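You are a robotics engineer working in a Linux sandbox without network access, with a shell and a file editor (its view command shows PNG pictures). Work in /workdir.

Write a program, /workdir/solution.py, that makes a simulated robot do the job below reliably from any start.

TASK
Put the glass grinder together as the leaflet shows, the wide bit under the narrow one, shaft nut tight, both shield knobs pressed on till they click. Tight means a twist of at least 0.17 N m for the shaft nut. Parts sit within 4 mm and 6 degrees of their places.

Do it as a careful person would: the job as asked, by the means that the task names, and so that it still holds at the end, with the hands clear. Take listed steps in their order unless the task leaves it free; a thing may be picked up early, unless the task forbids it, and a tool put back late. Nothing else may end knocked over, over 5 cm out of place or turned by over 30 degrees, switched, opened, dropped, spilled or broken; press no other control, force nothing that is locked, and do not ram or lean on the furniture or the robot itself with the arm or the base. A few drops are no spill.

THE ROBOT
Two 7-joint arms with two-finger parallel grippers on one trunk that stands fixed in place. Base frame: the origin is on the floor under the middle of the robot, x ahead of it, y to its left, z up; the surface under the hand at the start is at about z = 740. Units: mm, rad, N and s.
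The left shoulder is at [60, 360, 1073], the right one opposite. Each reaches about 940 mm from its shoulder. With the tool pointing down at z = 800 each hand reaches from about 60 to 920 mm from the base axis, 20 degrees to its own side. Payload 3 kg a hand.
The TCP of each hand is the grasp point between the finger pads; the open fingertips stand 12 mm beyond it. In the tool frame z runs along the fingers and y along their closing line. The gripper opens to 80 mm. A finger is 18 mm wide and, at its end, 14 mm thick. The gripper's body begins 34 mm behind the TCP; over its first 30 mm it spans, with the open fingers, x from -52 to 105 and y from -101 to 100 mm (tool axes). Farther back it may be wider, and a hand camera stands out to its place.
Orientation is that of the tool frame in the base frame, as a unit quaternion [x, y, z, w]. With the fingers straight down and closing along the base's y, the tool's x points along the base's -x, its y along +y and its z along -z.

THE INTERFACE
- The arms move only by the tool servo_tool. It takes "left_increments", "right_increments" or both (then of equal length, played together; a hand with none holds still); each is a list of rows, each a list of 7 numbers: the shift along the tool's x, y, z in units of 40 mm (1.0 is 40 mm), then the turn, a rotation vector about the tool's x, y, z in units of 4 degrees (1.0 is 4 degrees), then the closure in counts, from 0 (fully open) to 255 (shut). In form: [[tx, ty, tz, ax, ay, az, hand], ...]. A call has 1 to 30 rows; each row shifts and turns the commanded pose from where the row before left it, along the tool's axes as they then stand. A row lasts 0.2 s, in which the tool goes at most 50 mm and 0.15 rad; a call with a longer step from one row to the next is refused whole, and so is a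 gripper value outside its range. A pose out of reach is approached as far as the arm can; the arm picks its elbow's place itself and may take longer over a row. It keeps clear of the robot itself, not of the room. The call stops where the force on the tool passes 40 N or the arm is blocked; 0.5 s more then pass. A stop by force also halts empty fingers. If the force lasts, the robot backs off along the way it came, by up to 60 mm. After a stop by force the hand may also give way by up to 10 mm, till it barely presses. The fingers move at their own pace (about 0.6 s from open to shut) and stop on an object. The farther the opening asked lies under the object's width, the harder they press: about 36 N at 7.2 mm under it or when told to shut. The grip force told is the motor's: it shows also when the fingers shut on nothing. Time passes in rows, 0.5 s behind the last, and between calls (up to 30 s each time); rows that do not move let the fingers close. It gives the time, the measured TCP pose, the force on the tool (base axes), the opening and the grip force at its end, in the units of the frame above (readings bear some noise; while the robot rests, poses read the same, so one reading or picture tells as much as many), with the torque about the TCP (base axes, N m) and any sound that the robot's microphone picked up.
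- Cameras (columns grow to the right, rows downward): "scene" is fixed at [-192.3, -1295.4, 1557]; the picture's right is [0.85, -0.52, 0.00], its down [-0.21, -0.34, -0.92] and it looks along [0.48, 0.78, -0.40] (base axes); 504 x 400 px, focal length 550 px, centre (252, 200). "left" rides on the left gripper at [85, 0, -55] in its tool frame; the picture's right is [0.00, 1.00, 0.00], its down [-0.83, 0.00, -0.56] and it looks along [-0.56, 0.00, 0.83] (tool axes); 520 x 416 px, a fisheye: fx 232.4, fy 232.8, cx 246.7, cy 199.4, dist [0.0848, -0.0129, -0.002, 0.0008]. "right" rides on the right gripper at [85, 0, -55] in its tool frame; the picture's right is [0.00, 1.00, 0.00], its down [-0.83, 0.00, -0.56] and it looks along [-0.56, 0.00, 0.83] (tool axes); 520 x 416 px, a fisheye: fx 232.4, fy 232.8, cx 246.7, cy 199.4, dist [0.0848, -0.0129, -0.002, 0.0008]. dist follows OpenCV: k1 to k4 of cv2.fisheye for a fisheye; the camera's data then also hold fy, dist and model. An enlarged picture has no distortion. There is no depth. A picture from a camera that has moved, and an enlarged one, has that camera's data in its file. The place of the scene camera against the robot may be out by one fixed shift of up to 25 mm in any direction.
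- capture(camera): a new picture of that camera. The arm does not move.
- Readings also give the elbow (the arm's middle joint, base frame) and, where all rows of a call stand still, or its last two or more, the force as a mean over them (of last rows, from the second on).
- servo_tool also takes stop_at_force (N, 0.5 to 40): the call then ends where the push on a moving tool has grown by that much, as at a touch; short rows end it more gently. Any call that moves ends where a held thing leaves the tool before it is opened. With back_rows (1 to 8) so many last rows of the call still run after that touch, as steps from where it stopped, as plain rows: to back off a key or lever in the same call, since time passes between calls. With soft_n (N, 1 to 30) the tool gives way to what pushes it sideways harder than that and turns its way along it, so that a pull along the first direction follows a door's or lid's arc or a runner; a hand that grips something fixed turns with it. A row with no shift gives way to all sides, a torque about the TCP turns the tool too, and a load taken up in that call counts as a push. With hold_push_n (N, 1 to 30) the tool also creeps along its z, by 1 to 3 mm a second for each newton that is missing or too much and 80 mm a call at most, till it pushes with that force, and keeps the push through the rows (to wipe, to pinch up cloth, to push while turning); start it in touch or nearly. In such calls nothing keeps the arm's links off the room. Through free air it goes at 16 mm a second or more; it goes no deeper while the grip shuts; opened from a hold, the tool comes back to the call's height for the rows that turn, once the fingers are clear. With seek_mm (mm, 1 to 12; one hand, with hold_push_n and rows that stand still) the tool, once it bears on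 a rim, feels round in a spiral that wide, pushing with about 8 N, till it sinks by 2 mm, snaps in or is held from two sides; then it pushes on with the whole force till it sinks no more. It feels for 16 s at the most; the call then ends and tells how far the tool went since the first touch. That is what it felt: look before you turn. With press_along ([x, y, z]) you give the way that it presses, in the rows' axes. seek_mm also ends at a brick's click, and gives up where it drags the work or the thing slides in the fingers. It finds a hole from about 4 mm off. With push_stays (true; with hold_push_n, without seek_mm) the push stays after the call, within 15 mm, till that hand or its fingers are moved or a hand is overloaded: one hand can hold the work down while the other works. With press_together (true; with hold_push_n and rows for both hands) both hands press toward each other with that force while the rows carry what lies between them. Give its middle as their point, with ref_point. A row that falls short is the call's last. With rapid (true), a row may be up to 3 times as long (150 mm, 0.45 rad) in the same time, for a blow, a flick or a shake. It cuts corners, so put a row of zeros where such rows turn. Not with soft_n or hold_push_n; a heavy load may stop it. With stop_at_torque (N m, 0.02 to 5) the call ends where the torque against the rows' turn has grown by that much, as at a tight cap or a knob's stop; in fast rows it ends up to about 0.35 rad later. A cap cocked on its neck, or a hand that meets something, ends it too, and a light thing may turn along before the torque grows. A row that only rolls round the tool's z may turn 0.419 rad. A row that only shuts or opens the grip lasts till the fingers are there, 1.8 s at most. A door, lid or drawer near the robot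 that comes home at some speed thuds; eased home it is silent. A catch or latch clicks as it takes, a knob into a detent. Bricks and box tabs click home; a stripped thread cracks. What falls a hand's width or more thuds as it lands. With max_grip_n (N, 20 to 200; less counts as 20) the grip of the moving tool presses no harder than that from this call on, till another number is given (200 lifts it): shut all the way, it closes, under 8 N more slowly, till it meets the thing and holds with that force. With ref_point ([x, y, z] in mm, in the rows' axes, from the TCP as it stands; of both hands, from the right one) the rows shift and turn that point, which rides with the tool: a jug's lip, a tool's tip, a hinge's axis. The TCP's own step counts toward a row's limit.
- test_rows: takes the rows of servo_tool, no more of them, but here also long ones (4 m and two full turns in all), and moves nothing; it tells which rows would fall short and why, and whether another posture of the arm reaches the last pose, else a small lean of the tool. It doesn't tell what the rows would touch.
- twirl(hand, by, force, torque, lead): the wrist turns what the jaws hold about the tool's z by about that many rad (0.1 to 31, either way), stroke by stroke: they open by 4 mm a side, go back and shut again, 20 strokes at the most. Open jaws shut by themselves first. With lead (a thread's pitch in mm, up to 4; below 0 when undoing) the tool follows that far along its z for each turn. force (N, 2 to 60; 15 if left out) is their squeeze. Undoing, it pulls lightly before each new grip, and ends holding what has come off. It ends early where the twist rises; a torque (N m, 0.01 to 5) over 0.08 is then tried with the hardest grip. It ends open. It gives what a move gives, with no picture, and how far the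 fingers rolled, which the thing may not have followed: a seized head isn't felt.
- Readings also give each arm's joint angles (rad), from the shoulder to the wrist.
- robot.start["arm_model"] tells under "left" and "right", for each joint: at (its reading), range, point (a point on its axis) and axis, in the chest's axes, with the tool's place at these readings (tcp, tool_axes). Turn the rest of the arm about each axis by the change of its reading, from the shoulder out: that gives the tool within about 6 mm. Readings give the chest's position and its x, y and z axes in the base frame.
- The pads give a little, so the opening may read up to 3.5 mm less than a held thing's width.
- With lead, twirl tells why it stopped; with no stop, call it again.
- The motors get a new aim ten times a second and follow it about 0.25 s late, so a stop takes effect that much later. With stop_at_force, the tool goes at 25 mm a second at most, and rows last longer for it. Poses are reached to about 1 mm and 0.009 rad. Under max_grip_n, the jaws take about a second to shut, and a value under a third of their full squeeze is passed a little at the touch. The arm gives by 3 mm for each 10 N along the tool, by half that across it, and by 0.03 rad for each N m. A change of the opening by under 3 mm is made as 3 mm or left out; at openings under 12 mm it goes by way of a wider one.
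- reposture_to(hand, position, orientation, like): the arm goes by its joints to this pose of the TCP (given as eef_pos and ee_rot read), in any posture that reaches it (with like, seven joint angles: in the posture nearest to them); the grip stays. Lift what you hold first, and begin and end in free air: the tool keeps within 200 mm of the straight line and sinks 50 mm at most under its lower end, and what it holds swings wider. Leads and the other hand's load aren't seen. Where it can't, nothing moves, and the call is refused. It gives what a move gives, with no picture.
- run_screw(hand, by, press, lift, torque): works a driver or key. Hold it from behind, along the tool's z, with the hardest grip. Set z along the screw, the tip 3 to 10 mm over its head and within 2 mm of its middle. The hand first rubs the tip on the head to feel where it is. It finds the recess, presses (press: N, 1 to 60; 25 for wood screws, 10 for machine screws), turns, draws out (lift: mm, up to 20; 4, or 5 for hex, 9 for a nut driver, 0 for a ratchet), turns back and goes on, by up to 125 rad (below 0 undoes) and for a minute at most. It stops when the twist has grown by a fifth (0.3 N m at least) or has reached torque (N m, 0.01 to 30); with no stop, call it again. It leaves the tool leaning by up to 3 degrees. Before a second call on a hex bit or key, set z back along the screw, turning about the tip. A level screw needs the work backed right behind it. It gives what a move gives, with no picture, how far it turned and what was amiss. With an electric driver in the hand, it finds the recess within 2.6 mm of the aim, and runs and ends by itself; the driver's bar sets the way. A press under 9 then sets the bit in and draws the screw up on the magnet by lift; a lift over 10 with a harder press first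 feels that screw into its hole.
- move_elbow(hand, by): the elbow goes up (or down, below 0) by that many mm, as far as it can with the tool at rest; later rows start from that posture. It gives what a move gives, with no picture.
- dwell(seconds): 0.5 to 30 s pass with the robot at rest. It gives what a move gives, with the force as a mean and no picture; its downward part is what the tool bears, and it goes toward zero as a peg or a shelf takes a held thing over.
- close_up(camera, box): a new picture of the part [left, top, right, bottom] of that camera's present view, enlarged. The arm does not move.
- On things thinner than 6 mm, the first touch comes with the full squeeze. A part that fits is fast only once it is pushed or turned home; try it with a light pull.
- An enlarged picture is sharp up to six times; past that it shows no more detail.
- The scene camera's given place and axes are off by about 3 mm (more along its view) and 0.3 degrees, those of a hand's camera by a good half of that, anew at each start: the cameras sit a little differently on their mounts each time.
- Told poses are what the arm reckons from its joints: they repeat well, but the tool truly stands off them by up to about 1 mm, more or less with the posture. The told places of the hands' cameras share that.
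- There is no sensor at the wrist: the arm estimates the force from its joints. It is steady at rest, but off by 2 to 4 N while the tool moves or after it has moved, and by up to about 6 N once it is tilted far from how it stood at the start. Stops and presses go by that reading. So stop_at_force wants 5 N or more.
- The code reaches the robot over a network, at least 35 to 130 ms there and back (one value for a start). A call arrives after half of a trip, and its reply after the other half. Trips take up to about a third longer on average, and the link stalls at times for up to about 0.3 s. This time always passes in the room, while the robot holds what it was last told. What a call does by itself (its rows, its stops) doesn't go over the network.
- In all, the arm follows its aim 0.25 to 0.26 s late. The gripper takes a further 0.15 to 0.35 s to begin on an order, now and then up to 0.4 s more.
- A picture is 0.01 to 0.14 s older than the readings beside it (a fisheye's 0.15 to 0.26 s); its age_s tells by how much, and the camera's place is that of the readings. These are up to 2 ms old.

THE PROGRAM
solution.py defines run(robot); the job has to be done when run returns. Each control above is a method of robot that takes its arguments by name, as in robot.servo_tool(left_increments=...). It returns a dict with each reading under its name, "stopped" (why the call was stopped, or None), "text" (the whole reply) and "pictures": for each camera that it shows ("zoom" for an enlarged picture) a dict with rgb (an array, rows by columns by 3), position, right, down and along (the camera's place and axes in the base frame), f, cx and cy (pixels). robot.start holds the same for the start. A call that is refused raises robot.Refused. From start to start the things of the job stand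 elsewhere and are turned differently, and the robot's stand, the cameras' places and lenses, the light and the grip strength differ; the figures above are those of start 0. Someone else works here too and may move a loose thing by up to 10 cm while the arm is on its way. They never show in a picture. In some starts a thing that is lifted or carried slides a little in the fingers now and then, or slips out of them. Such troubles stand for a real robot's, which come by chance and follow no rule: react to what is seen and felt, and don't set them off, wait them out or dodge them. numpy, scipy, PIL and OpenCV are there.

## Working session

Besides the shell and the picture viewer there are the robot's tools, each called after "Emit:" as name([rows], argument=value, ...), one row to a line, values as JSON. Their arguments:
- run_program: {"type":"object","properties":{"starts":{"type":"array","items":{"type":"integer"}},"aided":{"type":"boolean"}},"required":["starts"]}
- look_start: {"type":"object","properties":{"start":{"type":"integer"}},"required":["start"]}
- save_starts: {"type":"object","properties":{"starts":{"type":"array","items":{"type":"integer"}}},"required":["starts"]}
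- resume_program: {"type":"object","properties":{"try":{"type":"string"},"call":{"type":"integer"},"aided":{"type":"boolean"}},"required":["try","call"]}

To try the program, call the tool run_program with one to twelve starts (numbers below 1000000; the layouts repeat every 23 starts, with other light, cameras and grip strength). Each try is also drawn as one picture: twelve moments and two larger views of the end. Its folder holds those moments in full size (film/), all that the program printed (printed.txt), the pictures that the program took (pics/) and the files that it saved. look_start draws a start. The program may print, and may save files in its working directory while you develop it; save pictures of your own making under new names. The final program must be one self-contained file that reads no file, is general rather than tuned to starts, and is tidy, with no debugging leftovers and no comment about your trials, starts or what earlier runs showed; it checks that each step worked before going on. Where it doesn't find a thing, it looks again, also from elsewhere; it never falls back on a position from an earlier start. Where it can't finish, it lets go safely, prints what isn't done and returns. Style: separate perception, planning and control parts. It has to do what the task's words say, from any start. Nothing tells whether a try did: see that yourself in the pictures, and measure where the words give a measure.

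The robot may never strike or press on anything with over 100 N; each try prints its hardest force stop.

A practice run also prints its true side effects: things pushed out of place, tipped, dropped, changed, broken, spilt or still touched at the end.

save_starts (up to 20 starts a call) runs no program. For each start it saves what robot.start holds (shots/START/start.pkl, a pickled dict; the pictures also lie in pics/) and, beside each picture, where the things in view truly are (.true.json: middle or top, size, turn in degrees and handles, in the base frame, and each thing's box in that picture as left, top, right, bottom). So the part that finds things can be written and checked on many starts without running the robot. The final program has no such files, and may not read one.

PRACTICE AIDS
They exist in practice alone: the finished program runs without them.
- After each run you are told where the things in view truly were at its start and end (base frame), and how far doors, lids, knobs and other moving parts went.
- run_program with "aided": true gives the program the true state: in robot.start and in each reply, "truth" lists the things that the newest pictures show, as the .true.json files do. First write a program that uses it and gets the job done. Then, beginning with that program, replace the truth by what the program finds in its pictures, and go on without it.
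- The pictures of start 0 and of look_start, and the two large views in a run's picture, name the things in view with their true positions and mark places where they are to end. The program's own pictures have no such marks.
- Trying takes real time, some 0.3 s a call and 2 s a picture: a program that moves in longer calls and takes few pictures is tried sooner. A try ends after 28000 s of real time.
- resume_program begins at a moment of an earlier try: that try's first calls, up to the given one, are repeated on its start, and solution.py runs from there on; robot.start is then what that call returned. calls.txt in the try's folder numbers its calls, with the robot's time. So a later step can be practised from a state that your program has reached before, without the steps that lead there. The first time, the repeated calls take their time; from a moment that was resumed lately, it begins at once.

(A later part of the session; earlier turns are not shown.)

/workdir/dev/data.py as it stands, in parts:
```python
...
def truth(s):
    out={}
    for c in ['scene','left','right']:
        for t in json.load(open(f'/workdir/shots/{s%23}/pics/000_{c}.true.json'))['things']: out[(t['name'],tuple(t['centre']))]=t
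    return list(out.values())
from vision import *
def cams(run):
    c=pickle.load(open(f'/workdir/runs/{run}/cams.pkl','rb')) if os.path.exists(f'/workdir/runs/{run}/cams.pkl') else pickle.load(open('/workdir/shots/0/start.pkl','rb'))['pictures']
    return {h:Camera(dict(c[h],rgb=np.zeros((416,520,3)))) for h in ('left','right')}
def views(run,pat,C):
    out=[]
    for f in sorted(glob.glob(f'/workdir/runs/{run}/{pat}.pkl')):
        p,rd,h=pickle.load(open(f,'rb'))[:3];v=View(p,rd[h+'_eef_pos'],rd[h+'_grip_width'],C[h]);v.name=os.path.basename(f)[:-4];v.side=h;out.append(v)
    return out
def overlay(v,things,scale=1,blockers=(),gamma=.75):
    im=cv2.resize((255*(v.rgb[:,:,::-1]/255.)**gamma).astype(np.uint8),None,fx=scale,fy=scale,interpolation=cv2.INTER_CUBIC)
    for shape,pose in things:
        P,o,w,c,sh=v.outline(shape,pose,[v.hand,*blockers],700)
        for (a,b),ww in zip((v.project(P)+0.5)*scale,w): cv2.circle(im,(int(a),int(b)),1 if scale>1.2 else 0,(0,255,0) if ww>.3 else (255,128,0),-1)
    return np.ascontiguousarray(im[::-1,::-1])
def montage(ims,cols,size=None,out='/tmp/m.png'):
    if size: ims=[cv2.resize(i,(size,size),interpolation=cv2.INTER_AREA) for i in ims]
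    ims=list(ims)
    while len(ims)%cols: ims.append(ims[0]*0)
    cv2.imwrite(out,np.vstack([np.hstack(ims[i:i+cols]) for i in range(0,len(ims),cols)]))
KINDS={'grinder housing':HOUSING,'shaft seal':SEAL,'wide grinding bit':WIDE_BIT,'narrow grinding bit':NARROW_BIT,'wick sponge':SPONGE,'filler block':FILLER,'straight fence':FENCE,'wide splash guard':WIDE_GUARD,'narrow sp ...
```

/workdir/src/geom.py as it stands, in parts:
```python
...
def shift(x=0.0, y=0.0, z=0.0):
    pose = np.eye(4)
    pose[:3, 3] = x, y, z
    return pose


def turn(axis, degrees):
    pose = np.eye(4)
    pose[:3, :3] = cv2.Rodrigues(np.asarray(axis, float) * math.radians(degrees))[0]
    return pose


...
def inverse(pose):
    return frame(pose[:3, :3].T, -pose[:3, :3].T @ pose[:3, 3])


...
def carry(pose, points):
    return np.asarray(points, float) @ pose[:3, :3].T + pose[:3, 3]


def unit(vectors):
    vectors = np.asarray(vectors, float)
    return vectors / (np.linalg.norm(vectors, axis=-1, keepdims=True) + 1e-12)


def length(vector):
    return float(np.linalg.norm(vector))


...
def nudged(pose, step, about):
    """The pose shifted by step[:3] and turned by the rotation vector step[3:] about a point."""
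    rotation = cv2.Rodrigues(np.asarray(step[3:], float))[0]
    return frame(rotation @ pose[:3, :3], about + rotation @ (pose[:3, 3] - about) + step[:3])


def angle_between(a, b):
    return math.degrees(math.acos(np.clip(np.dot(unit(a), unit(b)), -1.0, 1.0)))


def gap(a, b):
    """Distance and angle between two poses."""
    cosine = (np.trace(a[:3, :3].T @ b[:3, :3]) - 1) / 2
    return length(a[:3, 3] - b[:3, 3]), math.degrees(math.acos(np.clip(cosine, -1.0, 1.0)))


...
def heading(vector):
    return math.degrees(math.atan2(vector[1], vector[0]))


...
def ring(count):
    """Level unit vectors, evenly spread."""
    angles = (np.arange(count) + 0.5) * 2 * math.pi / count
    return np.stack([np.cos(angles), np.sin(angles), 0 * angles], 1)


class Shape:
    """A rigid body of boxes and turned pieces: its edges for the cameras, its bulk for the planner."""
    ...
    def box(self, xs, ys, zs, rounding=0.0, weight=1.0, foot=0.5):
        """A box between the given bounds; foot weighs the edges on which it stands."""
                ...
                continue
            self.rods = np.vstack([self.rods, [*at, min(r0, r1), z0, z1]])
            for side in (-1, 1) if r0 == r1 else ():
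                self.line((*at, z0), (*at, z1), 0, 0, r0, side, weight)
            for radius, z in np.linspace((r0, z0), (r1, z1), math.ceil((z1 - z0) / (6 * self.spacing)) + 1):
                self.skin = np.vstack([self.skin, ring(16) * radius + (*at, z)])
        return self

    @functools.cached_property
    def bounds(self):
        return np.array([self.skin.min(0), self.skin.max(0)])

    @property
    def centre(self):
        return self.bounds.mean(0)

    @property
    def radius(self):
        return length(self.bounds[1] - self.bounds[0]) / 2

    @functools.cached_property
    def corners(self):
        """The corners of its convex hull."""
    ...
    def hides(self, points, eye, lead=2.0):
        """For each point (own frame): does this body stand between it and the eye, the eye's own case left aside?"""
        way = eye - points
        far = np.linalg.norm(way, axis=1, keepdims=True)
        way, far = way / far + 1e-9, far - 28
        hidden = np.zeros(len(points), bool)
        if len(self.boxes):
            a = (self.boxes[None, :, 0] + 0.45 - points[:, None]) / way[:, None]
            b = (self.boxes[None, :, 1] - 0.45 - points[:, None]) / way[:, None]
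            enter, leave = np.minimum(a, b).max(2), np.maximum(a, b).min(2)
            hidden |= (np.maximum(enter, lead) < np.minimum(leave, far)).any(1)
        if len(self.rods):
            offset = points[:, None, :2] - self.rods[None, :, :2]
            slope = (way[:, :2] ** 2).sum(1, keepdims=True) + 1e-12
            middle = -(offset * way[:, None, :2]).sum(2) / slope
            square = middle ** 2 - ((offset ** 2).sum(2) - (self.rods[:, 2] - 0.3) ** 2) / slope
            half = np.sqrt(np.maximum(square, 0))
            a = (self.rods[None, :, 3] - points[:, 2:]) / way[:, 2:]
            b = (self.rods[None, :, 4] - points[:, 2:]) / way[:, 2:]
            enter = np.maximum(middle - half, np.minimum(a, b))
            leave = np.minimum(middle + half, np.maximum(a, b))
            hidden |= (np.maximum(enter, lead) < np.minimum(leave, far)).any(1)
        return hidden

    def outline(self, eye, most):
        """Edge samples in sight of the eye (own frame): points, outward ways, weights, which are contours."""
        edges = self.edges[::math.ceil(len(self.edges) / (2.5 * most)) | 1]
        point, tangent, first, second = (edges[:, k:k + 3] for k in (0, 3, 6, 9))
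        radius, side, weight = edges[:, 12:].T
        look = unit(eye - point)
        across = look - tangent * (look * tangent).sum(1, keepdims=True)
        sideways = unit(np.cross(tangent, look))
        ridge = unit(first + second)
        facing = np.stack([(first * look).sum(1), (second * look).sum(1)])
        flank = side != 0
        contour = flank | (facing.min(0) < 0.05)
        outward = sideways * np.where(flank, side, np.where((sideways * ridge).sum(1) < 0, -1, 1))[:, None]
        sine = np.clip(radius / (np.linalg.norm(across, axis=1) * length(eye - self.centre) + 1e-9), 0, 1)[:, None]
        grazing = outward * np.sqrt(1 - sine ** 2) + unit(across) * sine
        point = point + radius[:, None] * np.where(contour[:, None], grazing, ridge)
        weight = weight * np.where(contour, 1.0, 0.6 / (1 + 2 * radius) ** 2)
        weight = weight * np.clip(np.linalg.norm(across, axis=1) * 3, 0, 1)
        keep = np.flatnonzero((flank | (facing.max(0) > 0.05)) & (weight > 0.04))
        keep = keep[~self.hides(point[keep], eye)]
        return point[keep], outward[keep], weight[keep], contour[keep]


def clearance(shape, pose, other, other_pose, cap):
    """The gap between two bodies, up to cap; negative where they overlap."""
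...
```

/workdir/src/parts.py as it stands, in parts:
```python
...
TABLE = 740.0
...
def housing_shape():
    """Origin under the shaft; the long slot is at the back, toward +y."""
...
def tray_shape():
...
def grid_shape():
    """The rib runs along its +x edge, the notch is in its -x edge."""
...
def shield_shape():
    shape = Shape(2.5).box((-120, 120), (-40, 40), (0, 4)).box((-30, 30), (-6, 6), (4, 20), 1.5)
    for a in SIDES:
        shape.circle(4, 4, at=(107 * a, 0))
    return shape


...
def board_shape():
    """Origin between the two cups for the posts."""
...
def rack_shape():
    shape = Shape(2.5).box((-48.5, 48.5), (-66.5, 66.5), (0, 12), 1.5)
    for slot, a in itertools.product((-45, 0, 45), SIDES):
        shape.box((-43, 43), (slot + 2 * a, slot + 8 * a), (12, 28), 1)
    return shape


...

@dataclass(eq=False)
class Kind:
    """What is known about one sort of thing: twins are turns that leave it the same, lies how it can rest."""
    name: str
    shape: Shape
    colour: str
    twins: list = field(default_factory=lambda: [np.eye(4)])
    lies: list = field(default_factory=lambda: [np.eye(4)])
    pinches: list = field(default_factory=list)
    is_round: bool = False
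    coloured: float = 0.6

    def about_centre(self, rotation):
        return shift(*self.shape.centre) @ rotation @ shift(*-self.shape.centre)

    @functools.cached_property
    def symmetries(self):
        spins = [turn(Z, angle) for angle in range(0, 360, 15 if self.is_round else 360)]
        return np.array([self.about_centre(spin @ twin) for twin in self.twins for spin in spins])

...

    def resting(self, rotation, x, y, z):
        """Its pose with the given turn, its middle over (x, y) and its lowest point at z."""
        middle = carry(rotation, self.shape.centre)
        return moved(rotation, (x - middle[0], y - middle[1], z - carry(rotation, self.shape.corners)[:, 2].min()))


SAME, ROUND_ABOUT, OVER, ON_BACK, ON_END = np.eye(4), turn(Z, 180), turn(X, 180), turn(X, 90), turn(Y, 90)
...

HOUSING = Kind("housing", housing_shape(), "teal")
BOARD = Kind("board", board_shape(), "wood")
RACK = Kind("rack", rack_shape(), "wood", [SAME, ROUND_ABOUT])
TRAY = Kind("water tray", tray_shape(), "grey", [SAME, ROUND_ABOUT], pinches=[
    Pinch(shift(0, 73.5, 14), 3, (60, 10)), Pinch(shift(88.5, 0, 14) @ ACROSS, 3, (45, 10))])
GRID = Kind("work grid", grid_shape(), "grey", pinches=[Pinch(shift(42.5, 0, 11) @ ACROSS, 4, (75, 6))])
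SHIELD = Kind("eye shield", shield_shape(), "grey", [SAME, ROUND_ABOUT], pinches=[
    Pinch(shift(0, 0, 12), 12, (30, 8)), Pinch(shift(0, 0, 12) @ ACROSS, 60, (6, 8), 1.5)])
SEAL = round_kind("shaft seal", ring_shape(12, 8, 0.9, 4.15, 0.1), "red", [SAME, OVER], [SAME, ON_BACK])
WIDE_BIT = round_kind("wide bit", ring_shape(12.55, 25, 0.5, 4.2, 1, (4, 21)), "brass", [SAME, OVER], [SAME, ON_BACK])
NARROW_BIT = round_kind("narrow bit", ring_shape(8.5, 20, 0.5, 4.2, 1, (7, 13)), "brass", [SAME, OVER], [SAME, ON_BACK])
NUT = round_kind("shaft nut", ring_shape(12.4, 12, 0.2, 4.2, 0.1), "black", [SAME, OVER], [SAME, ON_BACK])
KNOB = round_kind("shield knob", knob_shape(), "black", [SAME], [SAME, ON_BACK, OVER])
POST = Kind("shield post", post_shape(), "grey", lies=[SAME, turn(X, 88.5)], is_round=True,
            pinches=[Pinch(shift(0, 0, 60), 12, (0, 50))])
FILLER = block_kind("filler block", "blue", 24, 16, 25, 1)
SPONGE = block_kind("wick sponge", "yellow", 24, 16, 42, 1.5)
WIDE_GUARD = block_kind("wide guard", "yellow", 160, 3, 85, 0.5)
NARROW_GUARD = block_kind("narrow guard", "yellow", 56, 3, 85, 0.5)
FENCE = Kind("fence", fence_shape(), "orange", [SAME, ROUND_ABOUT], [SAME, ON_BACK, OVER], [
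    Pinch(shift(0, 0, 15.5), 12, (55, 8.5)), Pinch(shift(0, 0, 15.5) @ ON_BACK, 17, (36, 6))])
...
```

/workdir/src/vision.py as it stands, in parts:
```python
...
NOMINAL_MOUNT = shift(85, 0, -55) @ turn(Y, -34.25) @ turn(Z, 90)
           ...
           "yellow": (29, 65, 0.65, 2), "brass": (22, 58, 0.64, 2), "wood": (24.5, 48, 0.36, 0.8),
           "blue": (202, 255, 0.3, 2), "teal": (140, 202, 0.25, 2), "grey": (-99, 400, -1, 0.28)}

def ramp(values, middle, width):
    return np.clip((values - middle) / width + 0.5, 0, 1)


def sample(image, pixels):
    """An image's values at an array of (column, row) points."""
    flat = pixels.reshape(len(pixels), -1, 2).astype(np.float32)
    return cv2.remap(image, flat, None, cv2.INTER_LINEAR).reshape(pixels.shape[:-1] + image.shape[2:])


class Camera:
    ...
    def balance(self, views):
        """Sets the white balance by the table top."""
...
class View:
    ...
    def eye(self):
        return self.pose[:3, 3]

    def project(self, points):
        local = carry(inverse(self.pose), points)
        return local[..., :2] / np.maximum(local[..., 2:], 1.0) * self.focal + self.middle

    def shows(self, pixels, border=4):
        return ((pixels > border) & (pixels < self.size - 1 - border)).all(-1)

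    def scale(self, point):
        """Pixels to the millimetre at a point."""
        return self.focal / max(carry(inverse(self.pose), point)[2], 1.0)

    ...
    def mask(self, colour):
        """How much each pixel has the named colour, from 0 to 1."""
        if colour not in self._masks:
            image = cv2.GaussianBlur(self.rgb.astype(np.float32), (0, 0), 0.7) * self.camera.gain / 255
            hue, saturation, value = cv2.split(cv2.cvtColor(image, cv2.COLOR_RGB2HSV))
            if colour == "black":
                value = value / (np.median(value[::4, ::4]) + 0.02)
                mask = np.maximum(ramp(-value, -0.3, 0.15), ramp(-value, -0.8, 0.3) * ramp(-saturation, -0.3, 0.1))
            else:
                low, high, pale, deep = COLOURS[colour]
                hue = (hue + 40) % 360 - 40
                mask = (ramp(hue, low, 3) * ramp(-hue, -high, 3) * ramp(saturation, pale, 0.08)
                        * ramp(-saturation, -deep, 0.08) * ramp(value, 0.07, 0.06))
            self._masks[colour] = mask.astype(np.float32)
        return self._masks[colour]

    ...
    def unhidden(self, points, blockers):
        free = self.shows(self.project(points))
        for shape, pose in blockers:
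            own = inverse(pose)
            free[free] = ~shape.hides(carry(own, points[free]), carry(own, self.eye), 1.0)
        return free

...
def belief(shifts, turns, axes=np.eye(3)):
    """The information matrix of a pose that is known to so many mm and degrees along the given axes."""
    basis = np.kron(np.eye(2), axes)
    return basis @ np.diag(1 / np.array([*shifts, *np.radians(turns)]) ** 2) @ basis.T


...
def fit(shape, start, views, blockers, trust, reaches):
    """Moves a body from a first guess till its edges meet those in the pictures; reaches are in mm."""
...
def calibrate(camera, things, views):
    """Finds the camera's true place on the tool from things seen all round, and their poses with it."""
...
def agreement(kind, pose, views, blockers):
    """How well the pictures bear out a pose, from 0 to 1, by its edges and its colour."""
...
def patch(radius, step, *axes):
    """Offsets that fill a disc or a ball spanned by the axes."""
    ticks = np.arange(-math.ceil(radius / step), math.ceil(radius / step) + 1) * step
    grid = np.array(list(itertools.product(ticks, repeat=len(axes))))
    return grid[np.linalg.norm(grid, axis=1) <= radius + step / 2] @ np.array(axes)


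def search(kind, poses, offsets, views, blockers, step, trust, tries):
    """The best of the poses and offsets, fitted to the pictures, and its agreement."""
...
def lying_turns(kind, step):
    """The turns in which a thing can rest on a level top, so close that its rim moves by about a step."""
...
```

View /tmp/m.png

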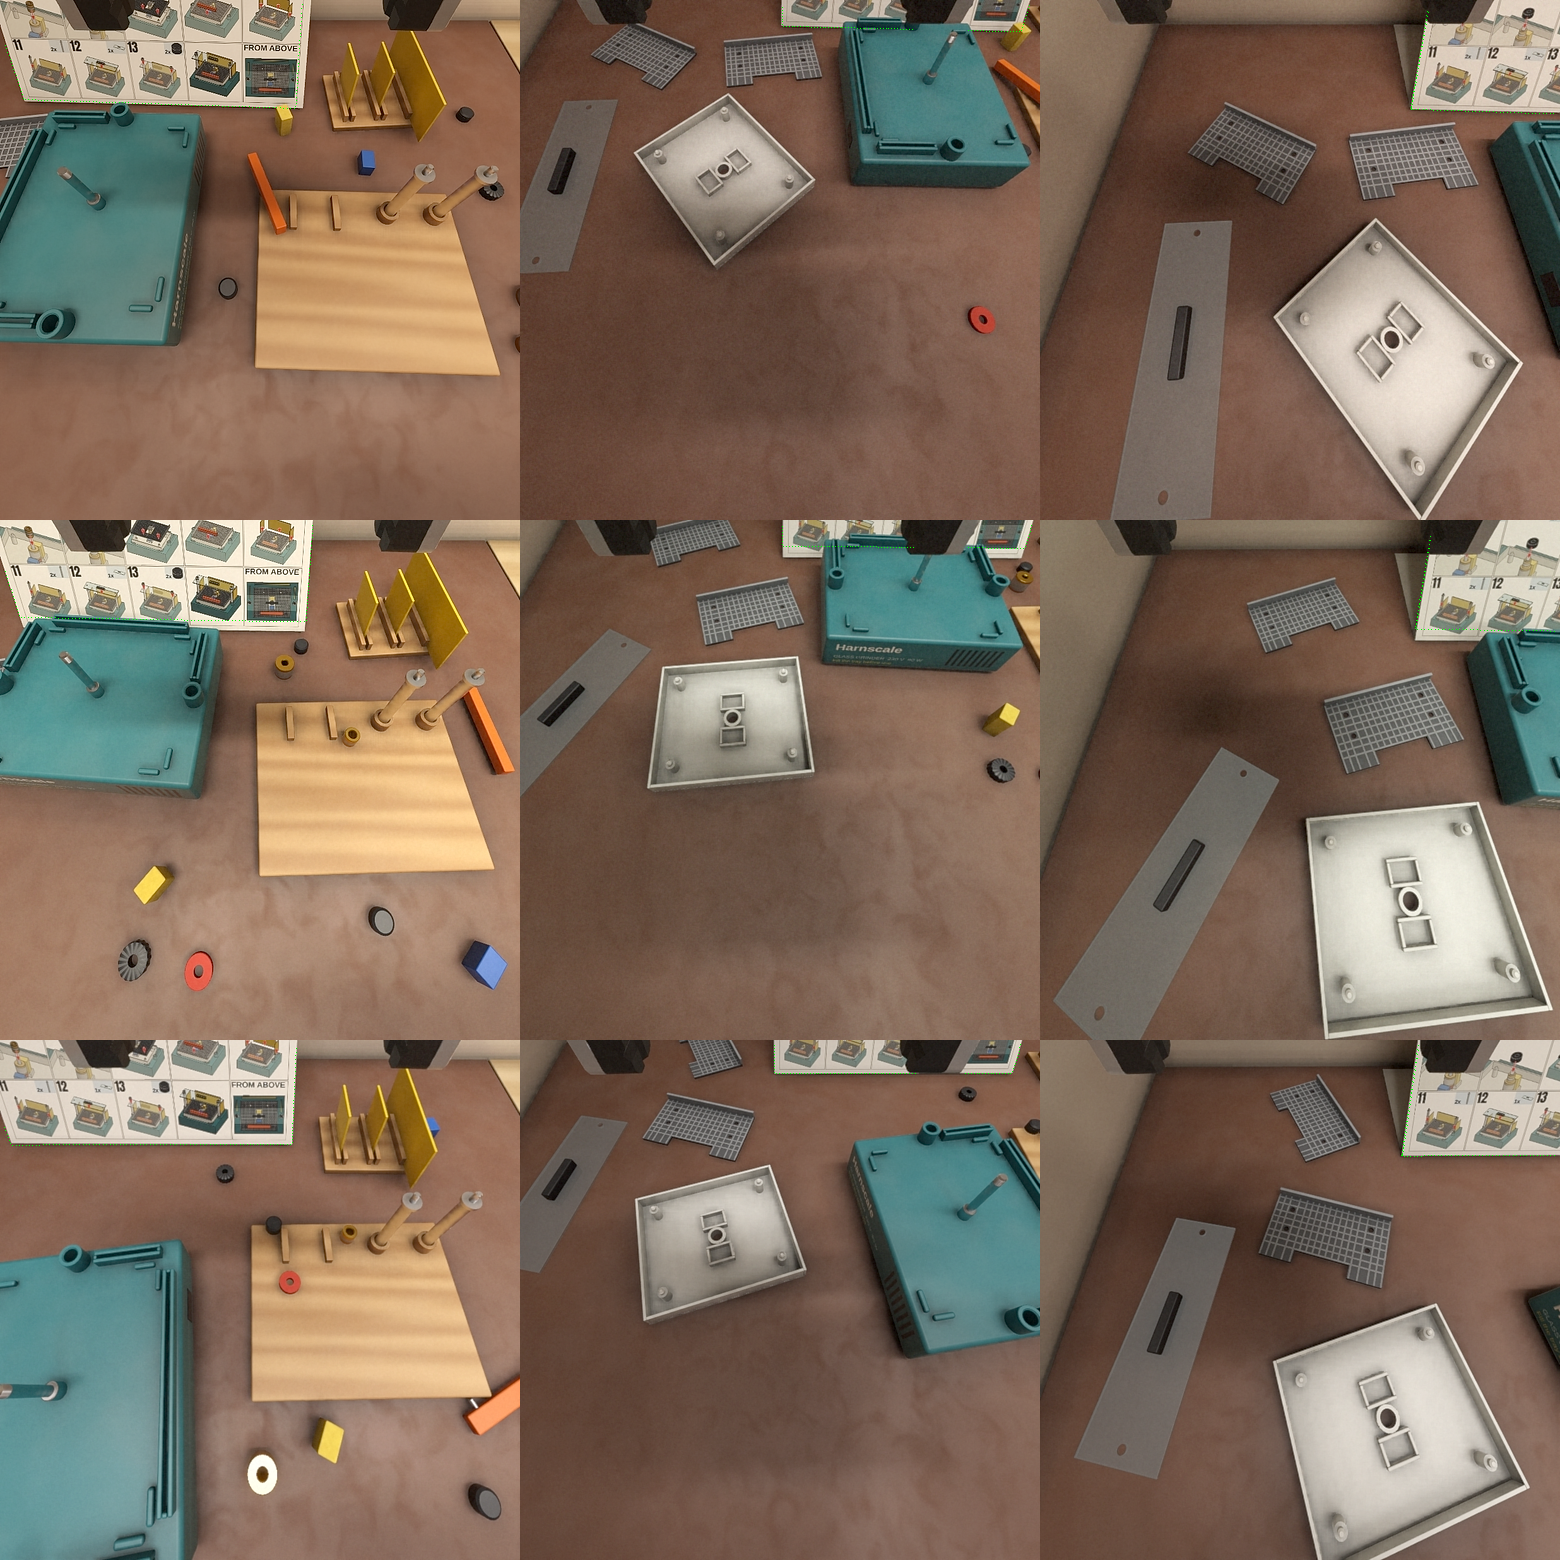

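```bash
cd /workdir/dev; cat > t9.py <<'E'
from data import *
C=cams('009_start0');V=views('009_start0','L?',C)
C['right'].mount=nudged(NOMINAL_MOUNT,np.r_[NOMINAL_MOUNT[:3,:3]@(-.86,-1,2),NOMINAL_MOUNT[:3,:3]@np.radians((.11,.06,-.03))],NOMINAL_MOUNT[:3,3])
best=[]
for W,H in itertools.product((410,420,430,440),(280,290,297,305,315,325)):
    k=Kind('l',Shape(5).box((0,3),(-W/2,W/2),(0,H),foot=1),'grey')
    p=shift(848,168,742)@turn(Y,27)
    p=fit(k.shape,p,V,[],belief((20,20,1),(.3,5,.3)),[25,20,20,15,10,8,6,4,3,2,2])
    best.append((agreement(k,p,V,[]),W,H,p,k))
best.sort(key=lambda b:-b[0])
for q,W,H,p,k in best[:5]: print(round(q,2),W,H,p[:3,3],angle_between(p[:3,2],Z),heading(p[:3,1]))
q,W,H,p,k=best[0]
montage([overlay(v,[(k.shape,p)],1.4) for v in V],2)
for s in (0,1,8,9,10):
    run=f'010_start{s}';C=cams(run);V=views(run,'v*',C)
    for h in C: C[h].balance([v for v in V if v.side==h])
    xs=np.arange(300,1200,10.);ys=np.arange(-600,1000,10.)
    G=np.stack([*np.meshgrid(xs,ys,indexing='ij'),np.full((len(xs),len(ys)),740.)],-1)
    n=0;m=0
    for v in V:
        uv=v.project(G);ok=v.shows(uv)&(uv[...,1]<470);n=n+ok;m=m+ok*sample(v.mask('table'),uv)
    vote=m/(n+.3)
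    print(s,' '.join('%d:%.1f'%a for a in zip(xs[70:],np.quantile(vote,.8,axis=1)[70:])))
    print('  ',' '.join('%d:%.1f'%a for a in zip(ys[128::1],np.quantile(vote,.7,axis=0)[128::1])))
E
python3 t9.py
```

```text
0.84 410 297 [843.53 162.18 748.04] 29.786323642676958 88.71782175219737
0.84 420 297 [844.08 165.39 747.85] 29.9822924036859 88.20814000522077
0.69 430 297 [844.63 168.96 745.84] 30.65696288397985 88.06739203254615
0.68 420 305 [846.34 170.91 738.71] 29.306231545855034 88.52815480683066
0.67 420 290 [842.88 161.59 751.01] 30.367367607462818 88.35721940283725
0 1000:0.8 1010:0.8 1020:0.8 1030:0.8 1040:0.8 1050:0.8 1060:0.0 1070:0.0 1080:0.0 1090:0.0 1100:0.0 1110:0.0 1120:0.0 1130:0.0 1140:0.0 1150:0.0 1160:0.0 1170:0.0 1180:0.0 1190:0.0
   680:0.7 690:0.8 700:0.8 710:0.8 720:0.8 730:0.8 740:0.8 750:0.8 760:0.8 770:0.8 780:0.8 790:0.8 800:0.7 810:0.0 820:0.0 830:0.0 840:0.0 850:0.0 860:0.0 870:0.0 880:0.0 890:0.0 900:0.0 910:0.0 920:0.0 930:0.0 940:0.0 950:0.0 960:0.0 970:0.0 980:0.0 990:0.0
1 1000:0.9 1010:0.9 1020:0.9 1030:0.9 1040:0.9 1050:0.9 1060:0.9 1070:0.9 1080:0.9 1090:0.9 1100:0.1 1110:0.0 1120:0.0 1130:0.0 1140:0.0 1150:0.0 1160:0.0 1170:0.0 1180:0.0 1190:0.0
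   680:0.9 690:0.9 700:0.9 710:0.8 720:0.8 730:0.9 740:0.8 750:0.0 760:0.0 770:0.0 780:0.0 790:0.0 800:0.0 810:0.0 820:0.0 830:0.0 840:0.0 850:0.0 860:0.0 870:0.0 880:0.0 890:0.0 900:0.0 910:0.0 920:0.0 930:0.0 940:0.0 950:0.0 960:0.0 970:0.0 980:0.0 990:0.0
8 1000:0.8 1010:0.8 1020:0.8 1030:0.8 1040:0.9 1050:0.4 1060:0.0 1070:0.0 1080:0.0 1090:0.0 1100:0.0 1110:0.0 1120:0.0 1130:0.0 1140:0.0 1150:0.0 1160:0.0 1170:0.0 1180:0.0 1190:0.0
   680:0.9 690:0.9 700:0.9 710:0.9 720:0.9 730:0.9 740:0.8 750:0.1 760:0.0 770:0.0 780:0.0 790:0.0 800:0.0 810:0.0 820:0.0 830:0.0 840:0.0 850:0.0 860:0.0 870:0.0 880:0.0 890:0.0 900:0.0 910:0.0 920:0.0 930:0.0 940:0.0 950:0.0 960:0.0 970:0.0 980:0.0 990:0.0
9 1000:0.8 1010:0.8 1020:0.8 1030:0.8 1040:0.8 1050:0.4 1060:0.0 1070:0.0 1080:0.0 1090:0.0 1100:0.0 1110:0.0 1120:0.0 1130:0.0 1140:0.0 1150:0.0 1160:0.0 1170:0.0 1180:0.0 1190:0.0
   680:0.9 690:0.9 700:0.9 710:0.9 720:0.8 730:0.8 740:0.8 750:0.8 760:0.8 770:0.8 780:0.0 790:0.0 800:0.0 810:0.7 820:0.7 830:0.8 840:0.8 850:0.8 860:0.8 870:0.0 880:0.0 890:0.0 900:0.0 910:0.0 920:0.0 930:0.0 940:0.0 950:0.0 960:0.0 970:0.0 980:0.0 990:0.0
10 1000:0.8 1010:0.8 1020:0.9 1030:0.9 1040:0.9 1050:0.3 1060:0.0 1070:0.0 1080:0.0 1090:0.0 1100:0.0 1110:0.0 1120:0.0 1130:0.0 1140:0.0 1150:0.0 1160:0.0 1170:0.0 1180:0.0 1190:0.0
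   680:0.9 690:0.9 700:0.9 710:0.9 720:0.9 730:0.9 740:0.8 750:0.0 760:0.0 770:0.0 780:0.0 790:0.0 800:0.0 810:0.0 820:0.0 830:0.0 840:0.0 850:0.0 860:0.0 870:0.0 880:0.0 890:0.0 900:0.0 910:0.0 920:0.0 930:0.0 940:0.0 950:0.0 960:0.0 970:0.0 980:0.0 990:0.0
```

```bash
cd /workdir/src; python3 - <<'E'
s=open('geom.py').read()
a=s.index('        way = eye - points\n        far');b=s.index('    def outline(')
s=s[:a]+'''        result = np.zeros(len(points), bool)
        way = unit(eye - points) + 1e-9
        close = np.linalg.norm(np.cross(self.centre - points, way), axis=1) < self.radius
        if not close.any():
            return result
        points, way = points[close, None], way[close, None]
        a, b = (self.boxes[:, 0] + 0.45 - points) / way, (self.boxes[:, 1] - 0.45 - points) / way
        enter, leave = np.minimum(a, b).max(2), np.maximum(a, b).min(2)
        if len(self.rods):
            offset = points[..., :2] - self.rods[:, :2]
            slope = (way[..., :2] ** 2).sum(2) + 1e-12
            middle = -(offset * way[..., :2]).sum(2) / slope
            half = np.sqrt(np.maximum(middle ** 2 - ((offset ** 2).sum(2) - (self.rods[:, 2] - 0.3) ** 2) / slope, 0))
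            a, b = (self.rods[:, 3] - points[..., 2]) / way[..., 2], (self.rods[:, 4] - points[..., 2]) / way[..., 2]
            enter = np.hstack([enter, np.maximum(middle - half, np.minimum(a, b))])
            leave = np.hstack([leave, np.minimum(middle + half, np.maximum(a, b))])
        far = np.linalg.norm(eye - points, axis=2) - 28
        result[close] = (np.maximum(enter, lead) < np.minimum(leave, far)).any(1)
        return result

'''+s[b:]
s=s.replace('''    @property
    def centre(self):
        return self.bounds''','''    @functools.cached_property
    def centre(self):
        return self.bounds''').replace('''    @property
    def radius(self):''','''    @functools.cached_property
    def radius(self):''')
s=s.replace('''    @functools.cached_property
    def bounds(self):''','''    def joined(self, other, offset):
        """Adds another body, shifted."""
        self.boxes = np.vstack([self.boxes, other.boxes + offset])
        self.rods = np.vstack([self.rods, other.rods + (*offset[:2], 0, offset[2], offset[2])])
        self.skin = np.vstack([self.skin, other.skin + offset])
        self.edges = np.vstack([self.edges, other.edges + (*offset, *[0] * 12)])
        return self

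    @functools.cached_property
    def bounds(self):''')
open('geom.py','w').write(s)
s=open('parts.py').read()
s=s.replace('''HOUSING = Kind("housing", housing_shape(), "teal")
BOARD = Kind("board", board_shape(), "wood")
RACK = Kind("rack", rack_shape(), "wood", [SAME, ROUND_ABOUT])
TRAY = Kind("water tray", tray_shape(), "grey", [SAME, ROUND_ABOUT], pinches=[''','''LEAFLET = Kind("leaflet", Shape(6).box((0, 4), (-210, 210), (0, 297), foot=1), "white", lies=[turn(Y, 30)])
HOUSING = Kind("housing", housing_shape(), "teal", bears=True)
BOARD = Kind("board", board_shape(), "wood", bears=True)
RACK = Kind("rack", rack_shape(), "wood", [SAME, ROUND_ABOUT], bears=True)
TRAY = Kind("water tray", tray_shape(), "white", [SAME, ROUND_ABOUT], bears=True, pinches=[''')
s=s.replace('''GRID = Kind("work grid", grid_shape(), "grey", pinches''','''GRID = Kind("work grid", grid_shape(), "grey", bears=True, pinches''')
s=s.replace('''SHIELD = Kind("eye shield", shield_shape(), "grey", [SAME, ROUND_ABOUT], pinches''','''SHIELD = Kind("eye shield", shield_shape(), "grey", [SAME, ROUND_ABOUT], bears=True, pinches''')
s=s.replace("    coloured: float = 0.6\n","    bears: bool = False\n    coloured: float = 0.6\n")
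s=s.replace('''    def resting(self''','''    def resting(self''')
s=s.replace('''

@dataclass(eq=False)
class Thing:''','''
# The holders, and what stands in them when the kit is laid out.
LOADS = {BOARD: [(POST, (0, 27.5, 14)), (POST, (0, -27.5, 14))],
         RACK: [(WIDE_GUARD, (0, -45, 12)), (NARROW_GUARD, (0, 0, 12)), (NARROW_GUARD, (0, 45, 12))]}


def loaded(holder, colour):
    shape = Shape(holder.shape.spacing).joined(holder.shape, np.zeros(3))
    for kind, offset in LOADS[holder]:
        shape.joined(kind.shape, np.array(offset))
    return Kind(holder.name, shape, colour, coloured=0.3)


@dataclass(eq=False)
class Thing:''')
open('parts.py','w').write(s)
s=open('vision.py').read()
s=s.replace('''"grey": (-99, 400, -1, 0.28)}''','''"grey": (-99, 400, -1, 0.28)}''')
s=s.replace('''            if colour == "black":
                value = value / (np.median(value[::4, ::4]) + 0.02)
                mask = np.maximum(ramp(-value, -0.3, 0.15), ramp(-value, -0.8, 0.3) * ramp(-saturation, -0.3, 0.1))
''','''            light = value / (np.median(value[::4, ::4]) + 0.02)
            if colour == "black":
                mask = np.maximum(ramp(-light, -0.3, 0.15), ramp(-light, -0.95, 0.3) * ramp(-saturation, -0.3, 0.1))
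            elif colour == "white":
                mask = ramp(light, 0.85, 0.3) * ramp(-saturation, -0.22, 0.08)
''')
open('vision.py','w').write(s)
E
cat > survey.py <<'E'
from vision import *

# ======================================================================
# PERCEPTION: what stands where on the table
# ======================================================================


class Scene:
    """The things found so far, and the part of the table top that they may stand on."""

    def __init__(self):
        self.things = []
        self.low, self.high = np.array([240.0, -560.0]), np.array([1200.0, 1000.0])

    def add(self, kind, pose):
        self.things.append(Thing(kind, pose))
        return self.things[-1]

    def of_kind(self, kind):
        return [thing for thing in self.things if thing.kind is kind]

    def bodies(self, *left_out):
        return [(thing.kind.shape, thing.pose) for thing in self.things if thing not in left_out]

    def floors(self, points, *left_out):
        """The height of the top on which something would lie at each point."""
        heights = np.full(len(points), TABLE)
        for thing in self.things:
            if thing.kind.bears and thing not in left_out:
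                low, high = thing.kind.shape.boxes[0]
                top = carry(thing.pose, (0, 0, high[2]))[2]
                own = carry(inverse(thing.pose), np.column_stack([points[:, :2], np.full(len(points), top)]))
                over = ((own[:, :2] > low[:2]) & (own[:, :2] < high[:2])).all(1)
                heights[over] = np.maximum(heights[over], top)
        return heights

    def cells(self, step):
        ticks = [np.arange(low, high, step) for low, high in zip(self.low, self.high)]
        return np.stack([*np.meshgrid(*ticks, indexing="ij"), np.full([len(t) for t in ticks], TABLE)], -1)


def votes(points, colour, views, blockers):
    """For each point: the share of the pictures that show the colour there."""
    values = []
    for view in views:
        pixels = view.project(points)
        values.append(sample(view.mask(colour), pixels) * view.shows(pixels))
    active = np.max(values, axis=0) > 0.5
    free = np.array([view.unhidden(points[active], [view.hand, *blockers]) for view in views])
    result = np.zeros(points.shape[:-1])
    result[active] = (np.array(values)[:, active] * free).sum(0) / (free.sum(0) + 0.5)
    return result


def find_walls(scene, views):
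    """Bounds the table by where its colour ends, and stands walls at its far and left edges."""
    cells = scene.cells(8.0)
    top = votes(cells, "table", views, []) > 0.4
    for axis in (0, 1):
        ticks = np.moveaxis(cells[..., axis], axis, 0)[:, 0][top.sum(1 - axis) >= 12]
        scene.high[axis] = ticks.max()
    far, left = scene.high
    walls = Shape(200).box((far, far + 200), (-1500, left + 200), (0, 2500), weight=0)
    walls.box((-500, far), (left, left + 200), (0, 2500), weight=0)
    scene.add(Kind("walls", walls.box((240, far), (-1500, left), (TABLE - 200, TABLE), weight=0), ""), np.eye(4))


def likely_spots(scene, kind, views, rise, *left_out):
    """Where the colour of a thing gathers in about its size, rise above the tops; the likeliest first."""
    size = min(kind.shape.radius / 3, np.sort(np.ptp(kind.shape.bounds, axis=0))[1] / 2)
    step = min(10.0, max(3.0, size / 3))
    cells = scene.cells(step)
    if kind.shape.radius < 60:
        cells[..., 2] = scene.floors(cells.reshape(-1, 3), *left_out).reshape(cells.shape[:2])
    cells[..., 2] += rise
    shares = votes(cells, kind.colour, views, scene.bodies(*left_out))
    blobs = cv2.GaussianBlur(shares, (0, 0), size / step) - 0.7 * cv2.GaussianBlur(shares, (0, 0), 3 * size / step)
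    reach = 2 * round(2 * size / step) + 1
    peaks = (blobs == cv2.dilate(blobs, np.ones((reach, reach)))) & (blobs > max(0.03, 0.2 * blobs.max()))
    return cells[peaks][np.argsort(-blobs[peaks])]


def best_views(views, spot, radius, blockers, count):
    """The pictures that show most of a ball, and largest."""
    probes = spot + ring(8) * radius * 0.7
    merits = [view.unhidden(probes, [view.hand, *blockers]).mean() ** 2 * view.scale(spot) for view in views]
    return [views[k] for k in np.argsort(merits)[::-1][:count] if merits[k] > 0.2 * max(merits)]


def find_lying(scene, kind, spot, within, views, *left_out):
    """The pose in which a thing best rests near a spot, and how well the pictures agree with it."""
    step = max(1.2 + kind.shape.radius / 40, within / 10)
    floors = [TABLE]
    if kind.shape.radius < 100:
        floors = np.unique(scene.floors(spot + patch(within, within / 2, X, Y), *left_out).round())
    poses = [kind.resting(lie, *spot[:2], floor) for lie in lying_turns(kind, step) for floor in floors]
    trust = belief((15, 15, 1.5), (3, 3, 20))
    return search(kind, poses, patch(within, step, X, Y), views, scene.bodies(*left_out), step, trust, 4)


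def collides(scene, kind, pose, *left_out):
    """Would the thing be sunk into another one there?"""
    return any(clearance(kind.shape, pose, thing.kind.shape, thing.pose, 1.0) < -4.5
               or (thing.kind is kind and kind.gap(pose, thing.pose)[0] < 10)
               for thing in scene.things if thing not in left_out)


def find_candidates(scene, kind, views, rise, count, *left_out):
    """Poses in which the pictures may show a thing, with their agreement; the best first."""
    found = []
    for spot in likely_spots(scene, kind, views, rise, *left_out)[:count]:
        near = best_views(views, spot, kind.shape.radius, scene.bodies(*left_out), 4)
        if near:
            pose, score = find_lying(scene, kind, spot, 6 + kind.shape.radius * 0.4, near, *left_out)
            if not collides(scene, kind, pose, *left_out):
                found.append((pose, score))
    return sorted(found, key=lambda candidate: -candidate[1])
E
cd ../dev; sed -i 's/^from vision import \*/from survey import */' data.py; cat > t10.py <<'E'
from data import *
import time
cv2.setNumThreads(1)
for s in map(int,sys.argv[2:]):
    run=f'{sys.argv[1]}_start{s}';C=cams(run);V=views(run,'v*',C)
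    for h in C: C[h].balance([v for v in V if v.side==h])
    t0=time.time();sc=Scene();find_walls(sc,V);print(s,'walls',sc.high,round(time.time()-t0,1))
    T=truth(s)
    def rep(k,c,t0):
        tr=[t for t in T if KINDS[t['name']] is k];p=c[0][0] if c else np.eye(4);ce=carry(p,k.shape.centre)
        d=min((np.array(ce-t['centre']) for t in tr),key=length) if tr else ce
        print('  ',k.name,'BAD' if tr and length(d)>6 else '',d.round(1),round(heading(p[:3,0])),round(angle_between(p[:3,2],Z)),[round(float(q),2) for _,q in c],'%.1fs'%(time.time()-t0))
    for k,rise,n in ((LEAFLET,130,1),(HOUSING,70,2),(loaded(BOARD,'wood'),14,2),(loaded(RACK,'yellow'),50,2),(TRAY,4,2),(SHIELD,3,4),(GRID,3,3),(GRID,3,3),(FENCE,7,3),(SEAL,6,3),(FILLER,9,3),(SPONGE,12,4),(WIDE_BIT,12,6),(NARROW_BIT,12,6),(NUT,7,6),(KNOB,7,6),(KNOB,7,6)):
        t0=time.time();c=find_candidates(sc,k,V,rise,n);rep(k,c,t0)
        if not c: continue
        p=c[0][0];hold=[h for h in LOADS if h.name==k.name]
        if hold:
            sc.add(hold[0],p)
            for kk,o in LOADS[hold[0]]: sc.add(kk,p@shift(*o))
        else: sc.add(k,p)
        if k is TRAY:
            calibrate(C['left'],sc.of_kind(HOUSING)+sc.of_kind(TRAY),[v for v in V if v.side=='left'])
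            calibrate(C['right'],sc.of_kind(BOARD)+sc.of_kind(POST),[v for v in V if v.side=='right'])
    cv2.imwrite(f'/tmp/s{s}.png',np.hstack([overlay(V[i],sc.bodies()[1:]) for i in (2,3,9)]))
E
(python3 t10.py 010 0 1 2 > /tmp/a.txt &  python3 t10.py 010 3 4 5 > /tmp/b.txt; wait); cat /tmp/a.txt /tmp/b.txt
```

```text
0 walls [1056.  800.] 0.2
   leaflet  [  2.    0.  148.5] 0 0 [] 1.2s
   housing  [ 3.5  2.1 -0.8] -1 1 [0.57] 2.6s
   board  [616.4 -92.6 810.9] -1 0 [0.64, 0.2] 4.2s
   rack  [ 856.1 -146.1  788.4] 3 2 [0.65] 2.2s
   water tray  [5.2 1.3 0.3] 41 1 [0.59] 3.2s
   eye shield BAD [249.  -13.3   0.8] 64 1 [0.4, 0.3] 4.1s
   work grid  [4.2 0.8 2. ] 8 1 [0.85, 0.5] 4.3s
   work grid BAD [-227.9   24.7    5.5] -139 1 [0.5] 3.2s
   fence  [ 0.6 -0.8  1.3] 19 11 [0.64, 0.41] 9.3s
   shaft seal  [ 3.8  1.1 -0.9] 2 1 [0.81] 0.5s
   filler block  [0.7 0.8 0.6] 44 90 [0.74] 1.3s
   wick sponge  [ 1.6  2.1 -0.9] 21 1 [0.59, 0.34, 0.19] 3.2s
   wide bit  [0.8 1.6 0.7] 6 0 [0.73, 0.37, 0.33] 5.4s
   narrow bit BAD [266.7  53.1   9.3] 4 89 [0.37, 0.33, 0.32, 0.26] 4.4s
   shaft nut  [ 709.8 -271.8  747.4] -22 1 [0.82, 0.55, 0.41, 0.39, 0.37, 0.28] 4.8s
   shield knob  [ 827.  -278.5  748.6] -6 0 [0.8, 0.76, 0.63, 0.53, 0.53, 0.47] 5.7s
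   shield knob  [596.   54.6 747.8] -15 0 [0.76, 0.63, 0.57, 0.53, 0.53, 0.47] 5.9s
1 walls [1096.  744.] 0.2
   leaflet  [968.8 112.4 872. ] -3 30 [0.86] 1.4s
   housing  [-0.2 -1.3 -1.9] -90 0 [0.58] 2.6s
   board  [ 668.7 -132.8  810.7] 1 0 [0.52, 0.16] 3.9s
   rack  [ 884.3 -227.   786.4] 5 2 [0.56] 2.2s
   water tray  [-0.4 -1.3 -0.9] 177 0 [0.61] 3.2s
   eye shield  [-0.6 -1.2 -2.1] 153 1 [0.92, 0.37] 4.0s
   work grid  [-1.  -1.7  0.6] 11 0 [0.86, 0.84, 0.49] 4.7s
   work grid  [-0.1 -1.7  0.2] -95 1 [0.84, 0.49] 4.6s
   fence  [-0.4 -1.3  0.2] 135 3 [0.77, 0.32] 9.6s
   shaft seal  [ 0.1 -1.2 -1.4] 5 3 [0.77] 0.9s
   filler block  [-0.3 -0.9  1. ] 63 1 [0.64] 1.1s
   wick sponge  [-0.3 -0.8 -0.2] 137 1 [0.73, 0.23, 0.12] 4.7s
   wide bit  [-0.3 -0.8 -1.5] -7 2 [0.7, 0.37, 0.36, 0.12] 4.6s
   narrow bit  [-0.5 -0.9 -0.3] 1 1 [0.6, 0.58, 0.32] 4.0s
   shaft nut  [ 477.1 -162.2  745.7] 2 2 [0.73, 0.43, 0.41, 0.39, 0.24, 0.24] 4.4s
   shield knob  [508.7 -23.  748.3] 23 1 [0.78, 0.46, 0.43, 0.42, 0.41] 6.2s
   shield knob  [946.4 396.3 751.4] -9 87 [0.46, 0.43, 0.43, 0.42, 0.41] 6.5s
2 walls [1048.  848.] 0.2
   leaflet  [921.9 232.6 875.2] 1 30 [0.95] 1.1s
   housing  [0.2 2.  0.5] -91 1 [0.39] 2.4s
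   board  [614.1 -41.5 812.7] 0 0 [0.49, 0.17] 4.8s
   rack  [898.5 -79.7 788.7] -3 2 [0.64] 2.1s
   water tray  [1.5 0.7 1.8] 154 1 [0.57] 1.2s
   eye shield  [ 0.3 -1.3 -1.3] 151 2 [0.82, 0.46, 0.43] 3.0s
   work grid  [-1.1 -1.5  3.2] 120 0 [0.76] 4.6s
   work grid BAD [-103.9  199.     3.3] 61 0 [0.38] 3.8s
   fence  [-2.6  0.4  1.4] -1 10 [0.69] 5.2s
   shaft seal  [-1.1 -0.8  2. ] 3 1 [0.61] 1.0s
   filler block  [-2.8  2.3  2.8] 142 1 [0.85] 1.2s
   wick sponge  [-2.7  2.   1.8] 61 0 [0.86, 0.29] 4.7s
   wide bit  [-1.  -0.7  2.7] -37 1 [0.55, 0.39, 0.36, 0.36, 0.24] 3.7s
   narrow bit BAD [ 282.8 -194.6   11.7] 5 87 [0.38, 0.32, 0.3, 0.26] 3.0s
   shaft nut  [390.1 109.1 748.9] -2 1 [0.59, 0.43, 0.41, 0.4, 0.28] 3.7s
   shield knob  [716.2  44.2 750.3] -5 2 [0.67, 0.56, 0.51, 0.49, 0.42] 5.3s
   shield knob  [653.2  11.2 764. ] -12 1 [0.56, 0.51, 0.49, 0.42, 0.26] 5.2s
3 walls [1048.  848.] 0.2
   leaflet  [916.  230.  874.1] 0 30 [0.87] 1.3s
   housing  [-0.6  1.4  1.2] 15 1 [0.55] 2.6s
   board  [616.5 -44.3 811.3] 0 0 [0.55] 4.1s
   rack  [902.2 -86.6 788.7] 26 2 [0.61] 2.1s
   water tray  [-1.1  0.5  1.9] 86 1 [0.57, 0.06] 2.2s
   eye shield  [-0.3  0.6  1.8] 6 0 [0.81, 0.43] 2.4s
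   work grid  [-1.1  0.9  3.8] 0 1 [0.83, 0.79, 0.35] 4.6s
   work grid  [-1.8  1.5  3.9] -99 1 [0.79, 0.35] 4.2s
   fence  [-0.1  2.   0.1] 92 2 [0.66, 0.57] 7.9s
   shaft seal  [-1.3  2.   2.5] 5 1 [0.8] 0.7s
   filler block  [-0.2  1.2  1.2] 161 89 [0.67] 1.4s
   wick sponge  [-0.3  1.2 -0.1] 52 2 [0.76, 0.27, 0.1] 5.2s
   wide bit  [0.5 1.6 0.5] 34 1 [0.76, 0.39, 0.23] 4.2s
   narrow bit  [-0.6  1.2  2.3] 125 86 [0.43, 0.29, 0.26, 0.25] 3.6s
   shaft nut  [739.  -24.7 747. ] -7 1 [0.66, 0.58, 0.46, 0.37, 0.29, 0.23] 4.5s
   shield knob  [491.4  79.6 748.8] 13 3 [0.67, 0.63, 0.59, 0.55, 0.52, 0.51] 6.2s
   shield knob  [796.  580.8 747.1] 90 85 [0.63, 0.59, 0.55, 0.52, 0.51] 6.1s
4 walls [1048.  792.] 0.2
   leaflet  [910.9 162.4 871.8] -1 30 [0.75] 1.4s
   housing  [ 2.6  1.4 -1.9] -94 1 [0.4] 2.6s
   board  [627.7 -91.4 809. ] 1 0 [0.6, 0.17] 4.3s
   rack  [ 841.2 -166.1  786.5] 4 2 [0.62] 2.3s
   water tray  [-0.5 -0.9 -1.8] 95 1 [0.6] 3.3s
   eye shield  [ 1.1  1.5 -1.3] 152 0 [0.92] 3.5s
   work grid  [0.9 2.  0.9] 15 0 [0.87, 0.85, 0.41] 5.4s
   work grid  [-0.4  1.3  1.5] 22 1 [0.85, 0.41] 5.2s
   fence  [ 2.3  4.1 -3.3] 3 5 [0.71] 5.3s
   shaft seal  [ 1.9  2.2 -1. ] 30 0 [0.76] 0.9s
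   filler block  [ 2.   3.1 -0.8] 131 0 [0.85] 1.1s
   wick sponge  [ 1.4  2.6 -1.1] 138 1 [0.74, 0.38, 0.29] 4.8s
   wide bit  [ 1.   3.  -0.9] -8 2 [0.68, 0.43, 0.36, 0.19] 4.9s
   narrow bit  [ 1.5  2.6 -0.6] 24 1 [0.67, 0.3, 0.28] 4.1s
   shaft nut  [473.8 129.8 744.7] 7 2 [0.79, 0.56, 0.45, 0.4, 0.28] 4.2s
   shield knob  [500.8 -91.  747. ] -6 1 [0.81, 0.73, 0.49, 0.48] 6.0s
   shield knob  [804.3 -38.2 746.6] 4 2 [0.73, 0.49, 0.48, 0.48] 6.1s
5 walls [1048.  696.] 0.2
   leaflet  [914.4  57.2 872.8] -1 31 [0.61] 1.4s
   housing  [ 1.1 -2.6 -1.3] 88 1 [0.49] 2.5s
   board  [ 544.7 -203.2  808.1] -10 0 [0.63, 0.18] 3.6s
   rack  [ 0.   0.  48.5] 0 0 [] 2.0s
   water tray  [-0.  -0.8  1.5] 152 1 [0.68] 3.1s
   eye shield  [-0.9 -1.7  2.2] 7 0 [0.92, 0.5] 3.2s
   work grid  [-0.7 -2.   3.5] -111 1 [0.87, 0.85, 0.33] 4.3s
   work grid  [-1.3 -1.8  3.5] -179 1 [0.85, 0.33] 2.5s
   fence BAD [ 4.1  1.4 -5.6] 152 6 [0.62, 0.36, 0.18] 6.3s
   shaft seal  [ 2.3  0.7 -2.8] -7 4 [0.6] 0.7s
   filler block  [ 2.8  1.2 -1.8] 150 2 [0.73] 1.0s
   wick sponge  [ 2.4  1.4 -2.1] 70 1 [0.75, 0.46, 0.38, 0.34] 4.0s
   wide bit BAD [387.  -89.5   2.5] -1 91 [0.33, 0.31, 0.31, 0.3, 0.3, 0.13] 4.0s
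   narrow bit  [ 2.7  0.9 -3.5] -4 1 [0.59, 0.36, 0.35, 0.24, 0.23] 3.3s
   shaft nut  [ 718.4 -264.5  743.2] -19 1 [0.76, 0.61, 0.61, 0.49, 0.36] 4.2s
   shield knob  [ 443.6 -177.2  744. ] -22 1 [0.74, 0.6, 0.54, 0.47, 0.43, 0.17] 5.3s
   shield knob  [925.1 322.3 750. ] 161 88 [0.6, 0.54, 0.47, 0.45, 0.43, 0.17] 5.6s
```

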